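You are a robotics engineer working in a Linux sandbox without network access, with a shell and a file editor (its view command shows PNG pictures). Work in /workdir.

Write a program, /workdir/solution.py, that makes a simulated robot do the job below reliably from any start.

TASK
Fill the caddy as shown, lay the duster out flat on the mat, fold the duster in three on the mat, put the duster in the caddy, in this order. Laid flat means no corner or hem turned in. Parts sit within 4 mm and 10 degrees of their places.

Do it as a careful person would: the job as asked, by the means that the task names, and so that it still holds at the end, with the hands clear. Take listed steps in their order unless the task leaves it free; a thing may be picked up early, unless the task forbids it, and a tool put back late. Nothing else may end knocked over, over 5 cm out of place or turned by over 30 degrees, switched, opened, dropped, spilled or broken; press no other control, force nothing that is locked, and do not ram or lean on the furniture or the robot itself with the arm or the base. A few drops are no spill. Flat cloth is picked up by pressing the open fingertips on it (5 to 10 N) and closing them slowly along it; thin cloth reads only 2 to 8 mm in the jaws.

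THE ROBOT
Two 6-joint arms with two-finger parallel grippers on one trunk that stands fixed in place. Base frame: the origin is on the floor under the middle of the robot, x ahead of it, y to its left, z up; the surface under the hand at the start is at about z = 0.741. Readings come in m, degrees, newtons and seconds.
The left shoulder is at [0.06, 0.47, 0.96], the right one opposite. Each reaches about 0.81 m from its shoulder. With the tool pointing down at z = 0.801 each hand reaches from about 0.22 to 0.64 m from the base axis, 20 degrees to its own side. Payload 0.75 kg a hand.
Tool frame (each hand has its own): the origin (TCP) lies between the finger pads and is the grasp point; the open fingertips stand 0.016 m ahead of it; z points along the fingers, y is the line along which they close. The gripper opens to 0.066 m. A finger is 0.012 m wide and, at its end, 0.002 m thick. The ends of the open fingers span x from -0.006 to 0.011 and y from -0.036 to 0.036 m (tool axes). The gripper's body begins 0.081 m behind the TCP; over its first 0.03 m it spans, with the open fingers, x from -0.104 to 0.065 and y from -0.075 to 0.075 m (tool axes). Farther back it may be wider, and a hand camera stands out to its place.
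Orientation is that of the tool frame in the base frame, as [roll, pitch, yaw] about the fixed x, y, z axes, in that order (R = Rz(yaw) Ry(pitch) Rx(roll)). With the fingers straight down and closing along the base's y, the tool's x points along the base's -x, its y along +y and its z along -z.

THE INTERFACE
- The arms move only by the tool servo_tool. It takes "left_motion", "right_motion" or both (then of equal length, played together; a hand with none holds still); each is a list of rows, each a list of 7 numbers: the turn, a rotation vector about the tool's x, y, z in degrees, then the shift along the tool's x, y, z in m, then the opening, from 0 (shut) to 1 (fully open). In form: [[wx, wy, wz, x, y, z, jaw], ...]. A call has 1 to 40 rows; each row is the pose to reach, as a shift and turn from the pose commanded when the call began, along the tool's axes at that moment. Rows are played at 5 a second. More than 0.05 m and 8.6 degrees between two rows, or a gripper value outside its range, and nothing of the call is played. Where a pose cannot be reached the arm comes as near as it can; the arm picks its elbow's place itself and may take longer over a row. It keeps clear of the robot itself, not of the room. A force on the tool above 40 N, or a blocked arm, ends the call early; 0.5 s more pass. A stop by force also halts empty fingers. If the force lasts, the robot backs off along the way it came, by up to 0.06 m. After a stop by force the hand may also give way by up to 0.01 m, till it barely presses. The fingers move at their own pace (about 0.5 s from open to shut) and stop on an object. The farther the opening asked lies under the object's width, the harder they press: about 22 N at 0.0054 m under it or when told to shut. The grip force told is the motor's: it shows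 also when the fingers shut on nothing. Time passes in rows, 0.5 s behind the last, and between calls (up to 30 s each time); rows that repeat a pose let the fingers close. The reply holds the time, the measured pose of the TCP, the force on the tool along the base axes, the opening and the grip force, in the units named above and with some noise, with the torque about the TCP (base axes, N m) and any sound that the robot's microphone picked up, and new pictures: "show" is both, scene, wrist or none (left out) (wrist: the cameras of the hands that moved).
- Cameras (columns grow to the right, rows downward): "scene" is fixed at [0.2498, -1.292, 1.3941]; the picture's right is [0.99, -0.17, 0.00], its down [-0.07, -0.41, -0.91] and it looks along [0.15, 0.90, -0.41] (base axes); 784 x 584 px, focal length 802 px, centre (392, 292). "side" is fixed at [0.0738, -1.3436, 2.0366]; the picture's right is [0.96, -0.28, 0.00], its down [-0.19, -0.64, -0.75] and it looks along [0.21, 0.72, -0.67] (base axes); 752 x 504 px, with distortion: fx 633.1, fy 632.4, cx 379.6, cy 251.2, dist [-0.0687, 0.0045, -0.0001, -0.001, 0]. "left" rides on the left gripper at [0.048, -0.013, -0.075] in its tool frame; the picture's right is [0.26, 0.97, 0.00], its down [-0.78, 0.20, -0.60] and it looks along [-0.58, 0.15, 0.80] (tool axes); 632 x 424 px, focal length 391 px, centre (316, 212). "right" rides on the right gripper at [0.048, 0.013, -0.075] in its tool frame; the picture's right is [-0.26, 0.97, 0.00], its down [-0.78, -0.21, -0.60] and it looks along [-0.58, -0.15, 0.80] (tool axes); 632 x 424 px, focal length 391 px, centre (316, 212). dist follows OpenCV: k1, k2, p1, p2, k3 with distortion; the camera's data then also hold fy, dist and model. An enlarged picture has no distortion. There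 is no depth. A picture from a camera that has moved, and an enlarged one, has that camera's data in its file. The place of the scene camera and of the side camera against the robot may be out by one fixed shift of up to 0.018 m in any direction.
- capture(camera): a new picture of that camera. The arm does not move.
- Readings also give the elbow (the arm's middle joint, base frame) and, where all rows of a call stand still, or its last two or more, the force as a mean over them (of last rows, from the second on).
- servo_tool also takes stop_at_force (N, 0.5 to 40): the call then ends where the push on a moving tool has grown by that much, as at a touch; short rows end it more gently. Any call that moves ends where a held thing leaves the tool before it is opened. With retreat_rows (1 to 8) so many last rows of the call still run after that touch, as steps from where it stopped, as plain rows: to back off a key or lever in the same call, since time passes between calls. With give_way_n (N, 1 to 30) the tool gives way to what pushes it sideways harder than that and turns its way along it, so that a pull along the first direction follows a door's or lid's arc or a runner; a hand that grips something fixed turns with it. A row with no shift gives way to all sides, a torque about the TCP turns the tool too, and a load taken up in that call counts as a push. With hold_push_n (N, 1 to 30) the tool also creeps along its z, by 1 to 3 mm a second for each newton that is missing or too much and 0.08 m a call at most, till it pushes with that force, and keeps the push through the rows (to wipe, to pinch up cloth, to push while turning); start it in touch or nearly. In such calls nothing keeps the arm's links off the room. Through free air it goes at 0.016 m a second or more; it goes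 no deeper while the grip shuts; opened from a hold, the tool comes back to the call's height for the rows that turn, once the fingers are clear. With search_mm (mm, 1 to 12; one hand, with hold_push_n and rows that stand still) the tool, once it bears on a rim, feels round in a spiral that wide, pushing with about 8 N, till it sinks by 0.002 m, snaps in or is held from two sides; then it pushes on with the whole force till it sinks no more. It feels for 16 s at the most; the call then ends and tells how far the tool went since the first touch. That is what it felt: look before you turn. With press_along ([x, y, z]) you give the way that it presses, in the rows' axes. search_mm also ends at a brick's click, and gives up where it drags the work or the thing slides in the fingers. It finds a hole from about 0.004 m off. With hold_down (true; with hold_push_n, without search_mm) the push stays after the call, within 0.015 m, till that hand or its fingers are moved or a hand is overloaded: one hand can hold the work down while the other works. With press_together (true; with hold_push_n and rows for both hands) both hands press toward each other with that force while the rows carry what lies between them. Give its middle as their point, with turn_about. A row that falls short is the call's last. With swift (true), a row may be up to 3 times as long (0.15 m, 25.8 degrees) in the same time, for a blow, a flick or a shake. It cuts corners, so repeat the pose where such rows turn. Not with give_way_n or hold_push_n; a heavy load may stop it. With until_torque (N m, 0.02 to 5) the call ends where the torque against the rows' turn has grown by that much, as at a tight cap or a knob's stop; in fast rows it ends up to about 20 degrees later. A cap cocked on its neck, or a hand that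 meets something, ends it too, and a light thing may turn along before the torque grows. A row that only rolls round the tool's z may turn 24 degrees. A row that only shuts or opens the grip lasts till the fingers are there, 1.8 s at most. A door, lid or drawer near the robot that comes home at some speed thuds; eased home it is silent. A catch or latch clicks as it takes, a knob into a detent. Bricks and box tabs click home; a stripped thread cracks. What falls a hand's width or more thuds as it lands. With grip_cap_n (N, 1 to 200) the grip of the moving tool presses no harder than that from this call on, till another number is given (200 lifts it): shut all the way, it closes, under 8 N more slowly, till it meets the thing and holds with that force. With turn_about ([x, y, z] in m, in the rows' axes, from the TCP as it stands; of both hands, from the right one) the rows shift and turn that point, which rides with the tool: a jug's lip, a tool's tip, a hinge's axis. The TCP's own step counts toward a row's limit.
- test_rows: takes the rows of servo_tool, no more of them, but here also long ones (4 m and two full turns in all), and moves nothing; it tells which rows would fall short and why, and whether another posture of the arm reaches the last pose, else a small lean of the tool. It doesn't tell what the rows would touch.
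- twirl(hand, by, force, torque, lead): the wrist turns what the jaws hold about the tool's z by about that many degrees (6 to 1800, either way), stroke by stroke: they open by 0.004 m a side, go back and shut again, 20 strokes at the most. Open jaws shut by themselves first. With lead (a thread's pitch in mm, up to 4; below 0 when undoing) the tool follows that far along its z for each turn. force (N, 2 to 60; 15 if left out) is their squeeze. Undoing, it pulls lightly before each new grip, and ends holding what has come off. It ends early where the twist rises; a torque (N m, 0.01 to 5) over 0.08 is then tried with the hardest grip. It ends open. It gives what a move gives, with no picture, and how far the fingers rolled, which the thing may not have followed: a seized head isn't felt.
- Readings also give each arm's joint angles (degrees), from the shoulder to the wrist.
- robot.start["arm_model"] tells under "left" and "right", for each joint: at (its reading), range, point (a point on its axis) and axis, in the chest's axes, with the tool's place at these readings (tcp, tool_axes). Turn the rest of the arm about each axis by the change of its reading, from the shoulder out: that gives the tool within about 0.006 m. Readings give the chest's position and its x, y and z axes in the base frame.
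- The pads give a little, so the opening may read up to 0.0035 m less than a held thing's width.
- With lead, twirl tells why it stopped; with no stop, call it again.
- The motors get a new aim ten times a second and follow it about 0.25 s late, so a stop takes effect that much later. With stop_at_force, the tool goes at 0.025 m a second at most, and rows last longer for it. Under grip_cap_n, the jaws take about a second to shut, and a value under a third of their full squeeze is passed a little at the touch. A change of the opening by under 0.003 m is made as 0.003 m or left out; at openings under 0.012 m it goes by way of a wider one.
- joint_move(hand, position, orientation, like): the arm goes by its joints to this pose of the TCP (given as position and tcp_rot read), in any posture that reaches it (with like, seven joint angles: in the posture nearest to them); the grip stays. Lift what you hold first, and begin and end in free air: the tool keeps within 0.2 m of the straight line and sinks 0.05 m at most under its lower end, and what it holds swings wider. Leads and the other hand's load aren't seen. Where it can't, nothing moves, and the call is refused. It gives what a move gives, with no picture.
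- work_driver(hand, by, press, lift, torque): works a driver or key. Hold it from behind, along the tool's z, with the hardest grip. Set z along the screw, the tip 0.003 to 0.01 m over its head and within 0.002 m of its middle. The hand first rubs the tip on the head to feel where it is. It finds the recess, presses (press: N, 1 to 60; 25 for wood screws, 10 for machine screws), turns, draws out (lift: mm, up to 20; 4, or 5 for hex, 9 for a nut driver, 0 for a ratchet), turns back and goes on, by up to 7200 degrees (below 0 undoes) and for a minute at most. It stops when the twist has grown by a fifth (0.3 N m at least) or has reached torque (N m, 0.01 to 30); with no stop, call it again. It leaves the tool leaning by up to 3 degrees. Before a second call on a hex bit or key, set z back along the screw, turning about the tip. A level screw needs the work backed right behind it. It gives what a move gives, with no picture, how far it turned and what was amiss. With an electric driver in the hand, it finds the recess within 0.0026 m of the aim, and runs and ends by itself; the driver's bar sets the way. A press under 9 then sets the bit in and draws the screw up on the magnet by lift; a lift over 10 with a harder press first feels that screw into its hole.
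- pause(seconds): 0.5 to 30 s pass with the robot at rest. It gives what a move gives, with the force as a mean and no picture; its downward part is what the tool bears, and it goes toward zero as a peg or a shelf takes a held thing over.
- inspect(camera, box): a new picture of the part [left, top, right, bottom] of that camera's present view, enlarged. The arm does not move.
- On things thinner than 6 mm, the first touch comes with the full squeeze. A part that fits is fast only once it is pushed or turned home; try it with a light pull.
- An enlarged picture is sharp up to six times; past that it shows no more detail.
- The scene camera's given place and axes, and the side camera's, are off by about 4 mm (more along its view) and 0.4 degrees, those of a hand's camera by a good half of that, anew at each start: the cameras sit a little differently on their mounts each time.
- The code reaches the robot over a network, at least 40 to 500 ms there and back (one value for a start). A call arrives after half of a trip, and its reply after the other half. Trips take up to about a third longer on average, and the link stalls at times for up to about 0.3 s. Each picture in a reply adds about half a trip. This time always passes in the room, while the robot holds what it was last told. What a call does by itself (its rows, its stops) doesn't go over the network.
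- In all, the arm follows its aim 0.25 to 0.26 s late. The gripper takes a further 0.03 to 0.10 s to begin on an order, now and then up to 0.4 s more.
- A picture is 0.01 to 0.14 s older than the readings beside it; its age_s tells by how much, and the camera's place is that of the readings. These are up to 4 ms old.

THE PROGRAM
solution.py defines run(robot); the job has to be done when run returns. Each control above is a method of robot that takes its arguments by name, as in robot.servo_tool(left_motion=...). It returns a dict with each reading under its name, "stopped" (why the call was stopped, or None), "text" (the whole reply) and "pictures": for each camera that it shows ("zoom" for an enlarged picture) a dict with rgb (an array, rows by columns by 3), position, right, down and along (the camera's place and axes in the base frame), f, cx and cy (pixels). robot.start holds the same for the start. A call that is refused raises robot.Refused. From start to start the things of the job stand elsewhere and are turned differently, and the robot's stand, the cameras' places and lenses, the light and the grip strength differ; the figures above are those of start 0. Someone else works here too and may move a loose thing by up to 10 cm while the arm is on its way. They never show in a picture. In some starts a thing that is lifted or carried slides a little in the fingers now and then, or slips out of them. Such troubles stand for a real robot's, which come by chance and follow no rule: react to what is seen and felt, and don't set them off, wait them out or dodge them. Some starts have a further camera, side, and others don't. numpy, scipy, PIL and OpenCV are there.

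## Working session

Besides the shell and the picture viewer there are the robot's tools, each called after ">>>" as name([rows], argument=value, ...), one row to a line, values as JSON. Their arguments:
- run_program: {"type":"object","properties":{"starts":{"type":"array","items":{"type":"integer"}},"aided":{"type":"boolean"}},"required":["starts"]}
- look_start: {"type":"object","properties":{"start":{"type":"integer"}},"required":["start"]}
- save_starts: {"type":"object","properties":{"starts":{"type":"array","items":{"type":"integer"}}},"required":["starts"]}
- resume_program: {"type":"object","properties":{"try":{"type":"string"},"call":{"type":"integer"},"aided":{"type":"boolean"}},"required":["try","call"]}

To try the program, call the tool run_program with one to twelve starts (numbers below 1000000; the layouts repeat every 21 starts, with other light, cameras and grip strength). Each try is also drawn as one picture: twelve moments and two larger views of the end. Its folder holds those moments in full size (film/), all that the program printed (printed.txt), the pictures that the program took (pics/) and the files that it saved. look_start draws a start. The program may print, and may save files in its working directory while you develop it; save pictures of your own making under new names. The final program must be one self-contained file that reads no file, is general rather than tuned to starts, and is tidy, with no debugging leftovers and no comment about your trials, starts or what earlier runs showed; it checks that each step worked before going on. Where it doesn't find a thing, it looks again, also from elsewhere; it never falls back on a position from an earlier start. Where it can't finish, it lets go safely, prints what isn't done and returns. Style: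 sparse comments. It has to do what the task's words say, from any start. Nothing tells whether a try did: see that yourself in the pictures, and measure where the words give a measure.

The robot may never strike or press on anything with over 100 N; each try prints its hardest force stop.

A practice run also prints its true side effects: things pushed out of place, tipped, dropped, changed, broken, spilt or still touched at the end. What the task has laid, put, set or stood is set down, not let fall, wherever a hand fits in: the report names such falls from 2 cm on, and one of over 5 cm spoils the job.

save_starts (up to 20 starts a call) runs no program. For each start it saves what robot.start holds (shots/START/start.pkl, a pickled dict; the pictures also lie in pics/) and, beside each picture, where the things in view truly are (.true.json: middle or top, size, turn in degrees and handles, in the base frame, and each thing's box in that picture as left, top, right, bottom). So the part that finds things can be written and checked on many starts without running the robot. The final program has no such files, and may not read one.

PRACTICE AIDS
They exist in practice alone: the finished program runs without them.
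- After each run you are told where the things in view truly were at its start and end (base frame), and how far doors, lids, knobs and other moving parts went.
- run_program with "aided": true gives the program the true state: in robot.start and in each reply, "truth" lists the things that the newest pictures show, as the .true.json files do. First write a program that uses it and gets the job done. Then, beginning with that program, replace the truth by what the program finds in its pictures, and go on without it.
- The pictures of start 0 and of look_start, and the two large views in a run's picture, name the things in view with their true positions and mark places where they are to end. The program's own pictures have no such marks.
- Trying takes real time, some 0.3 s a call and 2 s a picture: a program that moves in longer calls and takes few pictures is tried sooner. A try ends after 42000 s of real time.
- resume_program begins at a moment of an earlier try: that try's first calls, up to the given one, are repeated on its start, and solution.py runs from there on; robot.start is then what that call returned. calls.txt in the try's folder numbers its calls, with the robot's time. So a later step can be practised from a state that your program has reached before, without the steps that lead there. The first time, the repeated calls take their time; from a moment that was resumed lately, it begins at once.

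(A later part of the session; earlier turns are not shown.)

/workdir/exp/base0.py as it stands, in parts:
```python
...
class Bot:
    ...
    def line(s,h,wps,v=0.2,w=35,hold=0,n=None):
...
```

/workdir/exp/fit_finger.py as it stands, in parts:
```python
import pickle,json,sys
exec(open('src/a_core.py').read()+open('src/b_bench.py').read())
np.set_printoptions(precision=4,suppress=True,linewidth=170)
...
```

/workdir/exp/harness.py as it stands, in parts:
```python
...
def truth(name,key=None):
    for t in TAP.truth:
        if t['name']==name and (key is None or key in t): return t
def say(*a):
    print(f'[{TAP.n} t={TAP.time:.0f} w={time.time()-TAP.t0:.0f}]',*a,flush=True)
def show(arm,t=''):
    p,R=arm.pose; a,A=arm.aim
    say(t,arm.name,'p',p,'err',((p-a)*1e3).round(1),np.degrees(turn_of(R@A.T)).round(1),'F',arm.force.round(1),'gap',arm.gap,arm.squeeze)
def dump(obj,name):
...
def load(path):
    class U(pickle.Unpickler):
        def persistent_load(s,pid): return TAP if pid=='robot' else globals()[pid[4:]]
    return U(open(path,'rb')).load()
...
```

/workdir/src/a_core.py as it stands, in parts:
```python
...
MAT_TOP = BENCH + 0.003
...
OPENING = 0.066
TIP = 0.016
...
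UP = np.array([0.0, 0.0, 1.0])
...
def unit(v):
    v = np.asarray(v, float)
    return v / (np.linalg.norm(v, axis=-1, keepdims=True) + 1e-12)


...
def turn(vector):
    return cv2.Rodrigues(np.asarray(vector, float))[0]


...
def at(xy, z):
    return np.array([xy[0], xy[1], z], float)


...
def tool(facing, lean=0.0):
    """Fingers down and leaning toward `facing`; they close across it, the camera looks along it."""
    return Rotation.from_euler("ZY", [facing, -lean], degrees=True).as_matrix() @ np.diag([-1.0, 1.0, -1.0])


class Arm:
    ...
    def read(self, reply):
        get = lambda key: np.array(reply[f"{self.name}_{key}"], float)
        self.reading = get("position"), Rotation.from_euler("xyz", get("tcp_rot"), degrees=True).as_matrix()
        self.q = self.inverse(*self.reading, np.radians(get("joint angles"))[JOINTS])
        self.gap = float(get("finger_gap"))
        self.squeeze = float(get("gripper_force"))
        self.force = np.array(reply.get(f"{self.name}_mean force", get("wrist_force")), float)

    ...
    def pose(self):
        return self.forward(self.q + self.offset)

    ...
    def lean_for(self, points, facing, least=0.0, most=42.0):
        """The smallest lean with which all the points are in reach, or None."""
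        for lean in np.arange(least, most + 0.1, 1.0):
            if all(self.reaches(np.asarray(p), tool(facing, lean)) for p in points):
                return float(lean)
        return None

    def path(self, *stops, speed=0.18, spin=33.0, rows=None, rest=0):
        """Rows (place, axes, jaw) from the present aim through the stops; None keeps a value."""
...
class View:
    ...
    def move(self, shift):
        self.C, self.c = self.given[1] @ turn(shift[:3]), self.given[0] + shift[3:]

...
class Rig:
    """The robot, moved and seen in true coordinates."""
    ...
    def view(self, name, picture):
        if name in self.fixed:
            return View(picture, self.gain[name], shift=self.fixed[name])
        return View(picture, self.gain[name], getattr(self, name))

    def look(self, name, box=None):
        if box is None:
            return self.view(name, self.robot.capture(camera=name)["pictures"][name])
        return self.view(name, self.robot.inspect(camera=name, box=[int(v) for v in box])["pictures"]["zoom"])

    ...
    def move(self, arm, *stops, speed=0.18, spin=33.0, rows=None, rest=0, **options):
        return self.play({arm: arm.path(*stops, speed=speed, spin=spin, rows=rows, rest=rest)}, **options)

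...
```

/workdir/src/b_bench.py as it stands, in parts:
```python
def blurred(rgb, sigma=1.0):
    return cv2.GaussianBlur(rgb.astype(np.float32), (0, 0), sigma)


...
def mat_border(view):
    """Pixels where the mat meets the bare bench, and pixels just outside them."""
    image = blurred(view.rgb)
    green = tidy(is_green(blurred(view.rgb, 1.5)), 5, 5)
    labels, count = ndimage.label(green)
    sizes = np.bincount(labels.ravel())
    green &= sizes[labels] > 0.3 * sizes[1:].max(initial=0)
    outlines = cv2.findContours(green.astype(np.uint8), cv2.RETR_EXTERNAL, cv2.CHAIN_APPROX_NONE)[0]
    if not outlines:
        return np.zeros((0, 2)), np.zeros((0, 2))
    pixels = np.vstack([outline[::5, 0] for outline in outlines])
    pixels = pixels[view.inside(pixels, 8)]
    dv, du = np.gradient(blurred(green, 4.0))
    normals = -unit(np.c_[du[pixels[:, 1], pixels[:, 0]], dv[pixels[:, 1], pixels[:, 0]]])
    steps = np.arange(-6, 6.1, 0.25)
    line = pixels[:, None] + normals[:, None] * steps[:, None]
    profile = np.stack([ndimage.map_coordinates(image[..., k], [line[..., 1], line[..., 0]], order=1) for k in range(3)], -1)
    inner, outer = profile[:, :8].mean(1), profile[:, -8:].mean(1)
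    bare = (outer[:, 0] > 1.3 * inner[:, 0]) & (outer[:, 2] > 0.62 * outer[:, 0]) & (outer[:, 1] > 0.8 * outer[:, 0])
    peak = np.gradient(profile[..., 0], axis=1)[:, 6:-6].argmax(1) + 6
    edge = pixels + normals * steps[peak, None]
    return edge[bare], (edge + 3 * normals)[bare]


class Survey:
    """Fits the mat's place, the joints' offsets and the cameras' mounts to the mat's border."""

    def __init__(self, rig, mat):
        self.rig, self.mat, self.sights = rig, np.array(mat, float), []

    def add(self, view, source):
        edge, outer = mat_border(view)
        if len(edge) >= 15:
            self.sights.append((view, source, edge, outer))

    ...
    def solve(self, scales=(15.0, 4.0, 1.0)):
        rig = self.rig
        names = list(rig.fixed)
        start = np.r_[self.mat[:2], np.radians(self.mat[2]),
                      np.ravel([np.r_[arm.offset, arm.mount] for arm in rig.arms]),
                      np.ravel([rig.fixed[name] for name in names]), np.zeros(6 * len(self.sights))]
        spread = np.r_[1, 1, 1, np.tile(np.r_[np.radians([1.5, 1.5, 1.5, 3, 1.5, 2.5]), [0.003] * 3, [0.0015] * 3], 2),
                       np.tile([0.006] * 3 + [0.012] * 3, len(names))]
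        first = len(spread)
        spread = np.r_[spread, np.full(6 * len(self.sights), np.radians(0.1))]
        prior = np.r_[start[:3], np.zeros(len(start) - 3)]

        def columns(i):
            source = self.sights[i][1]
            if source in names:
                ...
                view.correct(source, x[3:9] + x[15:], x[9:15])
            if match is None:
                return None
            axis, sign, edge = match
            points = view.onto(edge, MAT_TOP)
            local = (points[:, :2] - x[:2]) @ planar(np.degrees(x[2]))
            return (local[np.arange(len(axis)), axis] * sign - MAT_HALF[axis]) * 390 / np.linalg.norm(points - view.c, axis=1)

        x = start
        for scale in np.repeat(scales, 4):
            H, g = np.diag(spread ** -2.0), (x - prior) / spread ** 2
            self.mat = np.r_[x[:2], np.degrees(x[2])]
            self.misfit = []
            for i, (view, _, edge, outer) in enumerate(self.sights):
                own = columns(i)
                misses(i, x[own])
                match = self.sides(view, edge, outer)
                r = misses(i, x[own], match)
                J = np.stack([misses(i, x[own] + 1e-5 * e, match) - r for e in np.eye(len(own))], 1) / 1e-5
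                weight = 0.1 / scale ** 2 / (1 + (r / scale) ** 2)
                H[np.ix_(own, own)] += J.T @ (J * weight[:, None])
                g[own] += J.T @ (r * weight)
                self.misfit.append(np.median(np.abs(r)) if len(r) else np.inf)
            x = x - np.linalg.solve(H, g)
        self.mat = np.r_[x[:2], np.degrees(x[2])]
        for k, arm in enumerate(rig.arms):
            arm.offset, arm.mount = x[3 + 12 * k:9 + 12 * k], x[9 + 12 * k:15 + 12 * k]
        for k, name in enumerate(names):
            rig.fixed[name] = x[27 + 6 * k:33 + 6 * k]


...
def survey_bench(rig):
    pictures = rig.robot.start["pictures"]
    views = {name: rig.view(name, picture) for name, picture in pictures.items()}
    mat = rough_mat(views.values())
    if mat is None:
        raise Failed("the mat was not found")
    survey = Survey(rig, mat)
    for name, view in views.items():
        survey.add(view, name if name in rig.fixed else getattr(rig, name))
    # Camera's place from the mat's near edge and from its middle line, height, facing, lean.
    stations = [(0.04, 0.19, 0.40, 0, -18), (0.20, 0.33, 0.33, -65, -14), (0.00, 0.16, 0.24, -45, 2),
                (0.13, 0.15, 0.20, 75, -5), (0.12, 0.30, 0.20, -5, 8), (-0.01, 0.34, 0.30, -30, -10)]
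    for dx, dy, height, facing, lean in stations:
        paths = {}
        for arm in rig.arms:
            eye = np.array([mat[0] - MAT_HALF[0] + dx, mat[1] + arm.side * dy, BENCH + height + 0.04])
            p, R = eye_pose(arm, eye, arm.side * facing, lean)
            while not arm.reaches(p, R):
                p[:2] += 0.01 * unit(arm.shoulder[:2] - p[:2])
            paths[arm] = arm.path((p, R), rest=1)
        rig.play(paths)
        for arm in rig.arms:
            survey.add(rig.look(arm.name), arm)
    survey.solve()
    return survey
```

View /workdir/v/m.jpg

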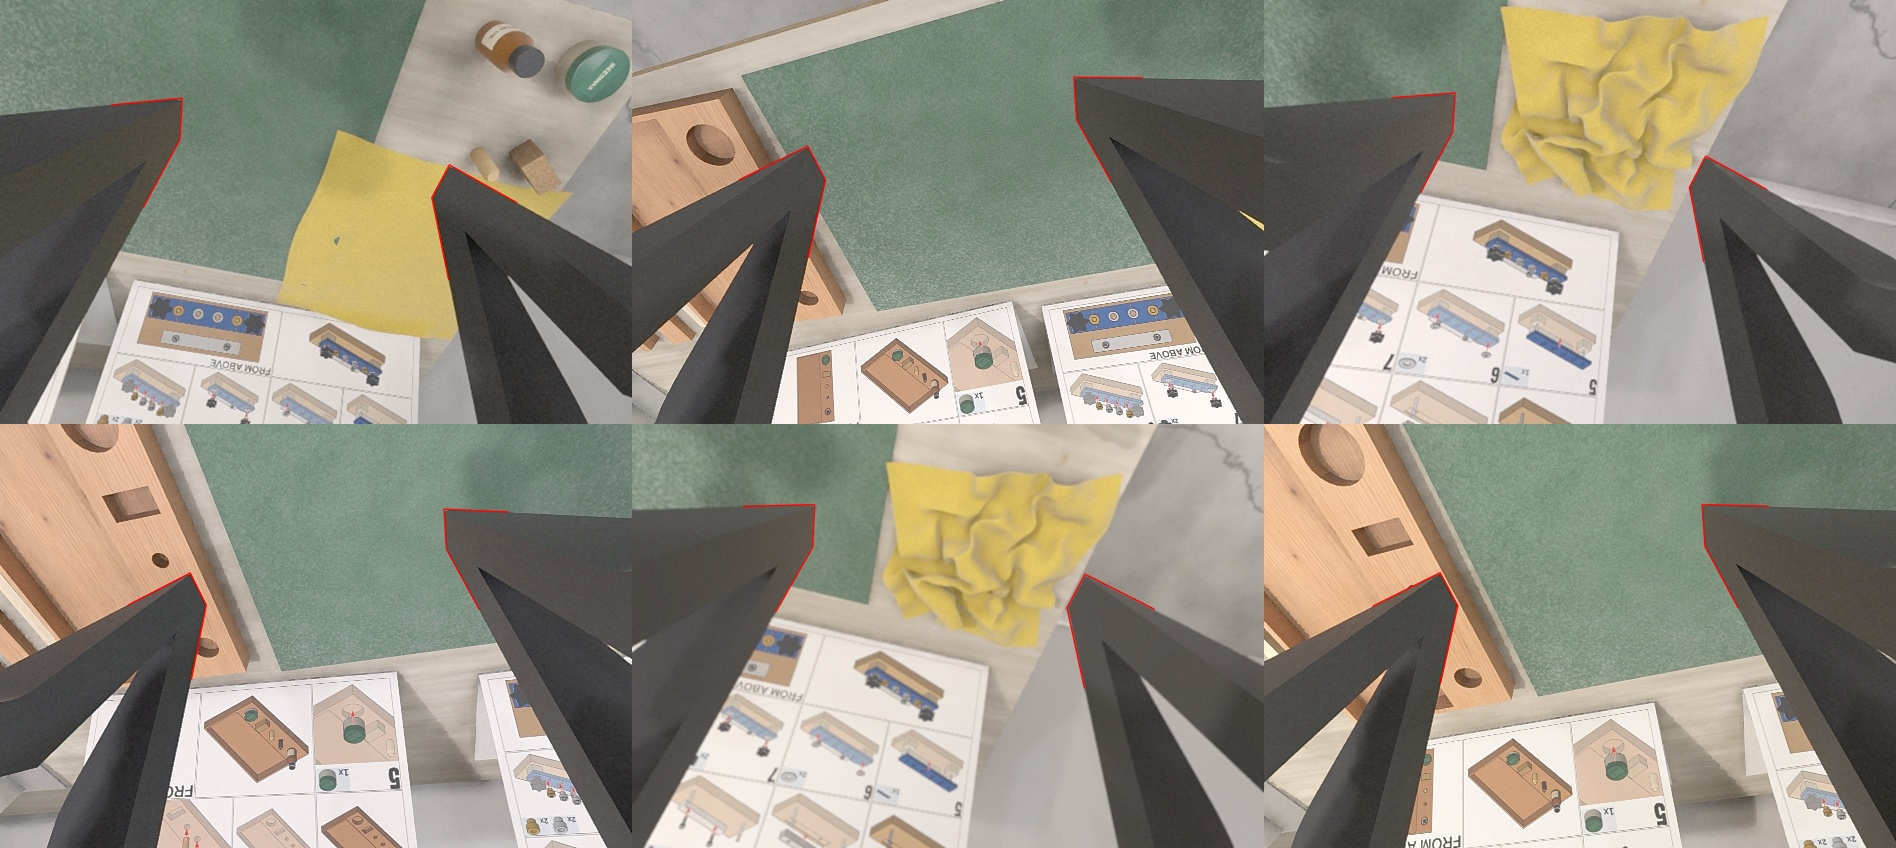

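```bash
cd /workdir; python3 - <<'E'
s=open('src/b_bench.py').read()
s=s.replace('''class Survey:
    """Fits the mat's place, the joints' offsets and the cameras' mounts to the mat's border."""
''','''def values(image, pixels):
    where = [pixels[..., 1], pixels[..., 0]]
    if image.ndim == 2:
        return ndimage.map_coordinates(image, where, order=1, mode="nearest")
    return np.stack([values(image[..., k], pixels) for k in range(image.shape[2])], -1)


class Fingertips:
    """The edges of the open fingertips in a hand's pictures; they tell how its camera sits."""

    # In the tool's axes, y from the pad outward: the finger on the camera's side, and the other.
    OUTLINES = np.array([[[13.45, 7.2, -4], [8.9, 0.05, 16], [-1.65, 0, 16], [-3.75, 0, -9]],
                         [[13.0, 7.3, -4], [8.55, 0.1, 16], [-1.8, 0.1, 16], [-7.0, 0.1, -9]]]) / 1000

    def __init__(self, arm, views):
        self.eye, self.view = arm.eye, views[0]
        near = np.sign(arm.eye[0][1])
        self.corners = (self.OUTLINES + [0, OPENING / 2, 0]) * np.array([[[1, near, 1]], [[1, -near, 1]]])
        image = blurred(np.mean([view.rgb.mean(-1) for view in views], 0), 0.8)
        shade = np.log(image + 15)
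        shifts = np.stack(np.meshgrid(*[np.arange(-45, 46, 1.5)] * 2), -1).reshape(-1, 1, 1, 2)
        steps = np.arange(-6, 6.01, 0.2)
        self.pixels = []
        for start, along, out in zip(*self.edges(np.zeros(6))):
            out = out[:, None] * np.sign(((start - start.mean(0) + along / 2) * out).sum(-1))[:, None, None]
            pixels = start[:, None] + along[:, None] * np.linspace(0.15, 0.85, 10)[:, None]
            contrast = values(shade, pixels + shifts + 3 * out) - values(shade, pixels + shifts - 3 * out)
            pixels = pixels + shifts[np.clip(contrast, -0.5, 0.5).sum((1, 2)).argmax()]
            profile = values(image, pixels[:, :, None] + out[:, :, None] * steps[:, None])
            peak = ndimage.gaussian_filter1d(profile, 4, order=1).argmax(-1)
            self.pixels.append(pixels + out * steps[peak, None])

    def edges(self, mount):
        c, C = self.eye
        local = (self.corners - c - C @ mount[3:]) @ C @ turn(mount[:3])
        uv = local[..., :2] / local[..., 2:] * self.view.f + self.view.centre
        along = np.diff(uv, axis=1)
        return uv[:, :-1], along, unit(along[..., ::-1] * [1, -1])

    def misses(self, mount):
        start, _, out = self.edges(mount)
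        return ((np.array(self.pixels) - start[:, :, None]) * out[:, :, None]).sum(-1).ravel()


class Survey:
    """Fits the mat's place, the joints' offsets and the cameras' mounts to the mat's border."""
''')
s=s.replace('''    profile = np.stack([ndimage.map_coordinates(image[..., k], [line[..., 1], line[..., 0]], order=1) for k in range(3)], -1)
''','''    profile = values(image, line)
''')
s=s.replace('''        self.rig, self.mat, self.sights = rig, np.array(mat, float), []
''','''        self.rig, self.mat, self.sights, self.tips = rig, np.array(mat, float), [], []
''')
s=s.replace("[0.003] * 3, [0.0015] * 3], 2)","[0.003] * 3, 0.0015, 0.0015, 0.003], 2)")
s=s.replace('''        x = start
        for scale in np.repeat(scales, 4):''','''        def pull(own, misses, scale):
            r = misses(x[own])
            J = np.stack([misses(x[own] + 1e-5 * e) - r for e in np.eye(len(own))], 1) / 1e-5
            weight = 0.1 / scale ** 2 / (1 + (r / scale) ** 2)
            H[np.ix_(own, own)] += J.T @ (J * weight[:, None])
            g[own] += J.T @ (r * weight)
            self.misfit.append(np.median(np.abs(r)) if len(r) else np.inf)

        x = start
        for scale in np.repeat(scales, 4):''')
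a=s.index("                r = misses(i, x[own], match)"); b=s.index("            x = x - np.linalg.solve(H, g)")
s=s[:a]+'''                pull(own, lambda y: misses(i, y, match), scale)
            for k, tips in enumerate(self.tips):
                pull(9 + 12 * k + np.arange(6), tips.misses, 0.6 * scale)
'''+s[b:]
s=s.replace('''    for dx, dy, height, facing, lean in stations:''','''    seen = {arm: [] for arm in rig.arms}
    for dx, dy, height, facing, lean in stations:''').replace('''            survey.add(rig.look(arm.name), arm)
''','''            seen[arm].append(rig.look(arm.name))
            survey.add(seen[arm][-1], arm)
    survey.tips = [Fingertips(arm, seen[arm]) for arm in rig.arms]
''')
open('src/b_bench.py','w').write(s)
E
cat > exp/replay.py <<'E'
"""Replay a logged run to the program offline (no motion checks)."""
import pickle,glob,json,cv2,numpy as np,os
class Replay:
    class Refused(Exception): pass
    def __init__(s,d):
        s.d=d; s.log=pickle.load(open(d+'/log.pkl','rb')); s.i=0
        s.files={}
        for f in sorted(glob.glob(d+'/pics/*.png')): s.files.setdefault(f.split('_')[-1][:-4],[]).append(f)
        s.where={}; k={c:0 for c in s.files}
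        for i,(n,kw,r) in enumerate(s.log):
            for c in r['pictures']:
                if c in k and k[c]<len(s.files[c]): s.where[i,c]=s.files[c][k[c]]; k[c]+=1
        s.start=s.get(0)
    def get(s,i):
        r=dict(s.log[i][2]); r['pictures']={c:dict(p,rgb=cv2.imread(s.where[i,c])[:,:,::-1].copy()) for c,p in r['pictures'].items()}
        return r
    def __getattr__(s,name):
        if name.startswith('_'): raise AttributeError(name)
        def call(**kw):
            s.i+=1
            assert s.log[s.i][0]==name,(s.i,s.log[s.i][0],name)
            return s.get(s.i)
        return call
E
cat > exp/t_sv.py <<'E'
import sys,time; sys.path.insert(0,'exp')
from replay import *
exec(open('src/a_core.py').read()+open('src/b_bench.py').read())
np.set_printoptions(precision=4,suppress=True,linewidth=170)
for d,k in(('runs/006_start2',25),('runs/006_start6',28)):
    r=Replay(d); rig=Rig(r); t=time.process_time(); sv=survey_bench(rig); print(time.process_time()-t)
    print(sv.mat,np.round(sv.misfit,2))
    for a in rig.arms: print(np.degrees(a.offset).round(2),np.degrees(a.mount[:3]).round(2),a.mount[3:]*1e3)
    rig.left.read(r.log[k][2]); print('contact',rig.left.pose[0],rig.left.reading[0])
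E
python3 exp/t_sv.py
```

```text
1.1494191849999997
[0.4316 0.0145 0.053 ] [0.14 0.34 0.42 0.61 0.51 0.55 0.26 0.33 0.22 0.31 0.4  0.23 0.43 0.38 0.41 0.4  0.12 0.09]
[-0.2   0.47  0.36  3.05 -0.66 -0.54] [-0.15 -0.05 -0.11] [-0.63    0.35    5.1744]
[ 1.06  0.82 -0.38 -1.   -0.09  1.8 ] [-0.12  0.12  0.1 ] [1.4399 1.1436 2.9789]
contact [0.4744 0.2917 0.7515] [0.4788 0.2967 0.7568]
1.1882752030000001
[ 0.4341  0.0153 -0.0121] [1.83 0.42 0.38 0.51 0.65 0.61 0.39 0.66 0.17 0.33 0.36 0.28 0.51 1.32 0.6  0.42 0.17 0.19]
[-0.72  0.44  0.08  4.09 -0.96  1.54] [-0.19 -0.16 -0.15] [-1.2706 -0.9127 -2.8933]
[ 0.53  0.57 -0.43  0.48 -0.79 -1.46] [-0.07  0.14  0.14] [-0.1848  3.3762 -3.0227]
contact [0.4791 0.2902 0.7524] [0.4802 0.2952 0.7565]
```

```bash
cd /workdir; cat > exp/e4.py <<'E'
def main(robot):
    rig=Rig(robot); sv=survey_bench(rig); L,Rr=rig.arms
    dump((rig,sv),'survey')
    say('mat',sv.mat,(truth('mat') or {}).get('top'))
    m=sv.mat
    for dx,dy in((-0.13,0.07),(0.05,0.10)):
        G={a:np.array([m[0]+dx,a.side*dy+min(m[1],0.03)*0-0.02]) for a in rig.arms}
        P={}
        for a,g in G.items():
            f=a.facing(g); R=tool(f,a.lean_for([at(g,0.76),at(g,0.8)],f) or 0); P[a]=at(g,MAT_TOP)-TIP*R[:,2],R
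        for a,(p,R) in P.items():
            rig.move(a,(p+0.1*UP,R)); rig.move(a,(p+0.012*UP,R),speed=0.1); show(a,'over')
            for dz in(0.004,-0.004,-0.012,-0.02,-0.028):
                rig.move(a,(p+dz*UP,),rows=1,rest=2); say(a.name,dz,((a.pose[0]-p)*1e3).round(1),a.force.round(1))
            rig.move(a,(p+0.15*UP+[0,0.12*a.side,0],R))
E
cat src/a_core.py src/b_bench.py exp/harness.py exp/e4.py > solution.py
```

```text
(no output)
```

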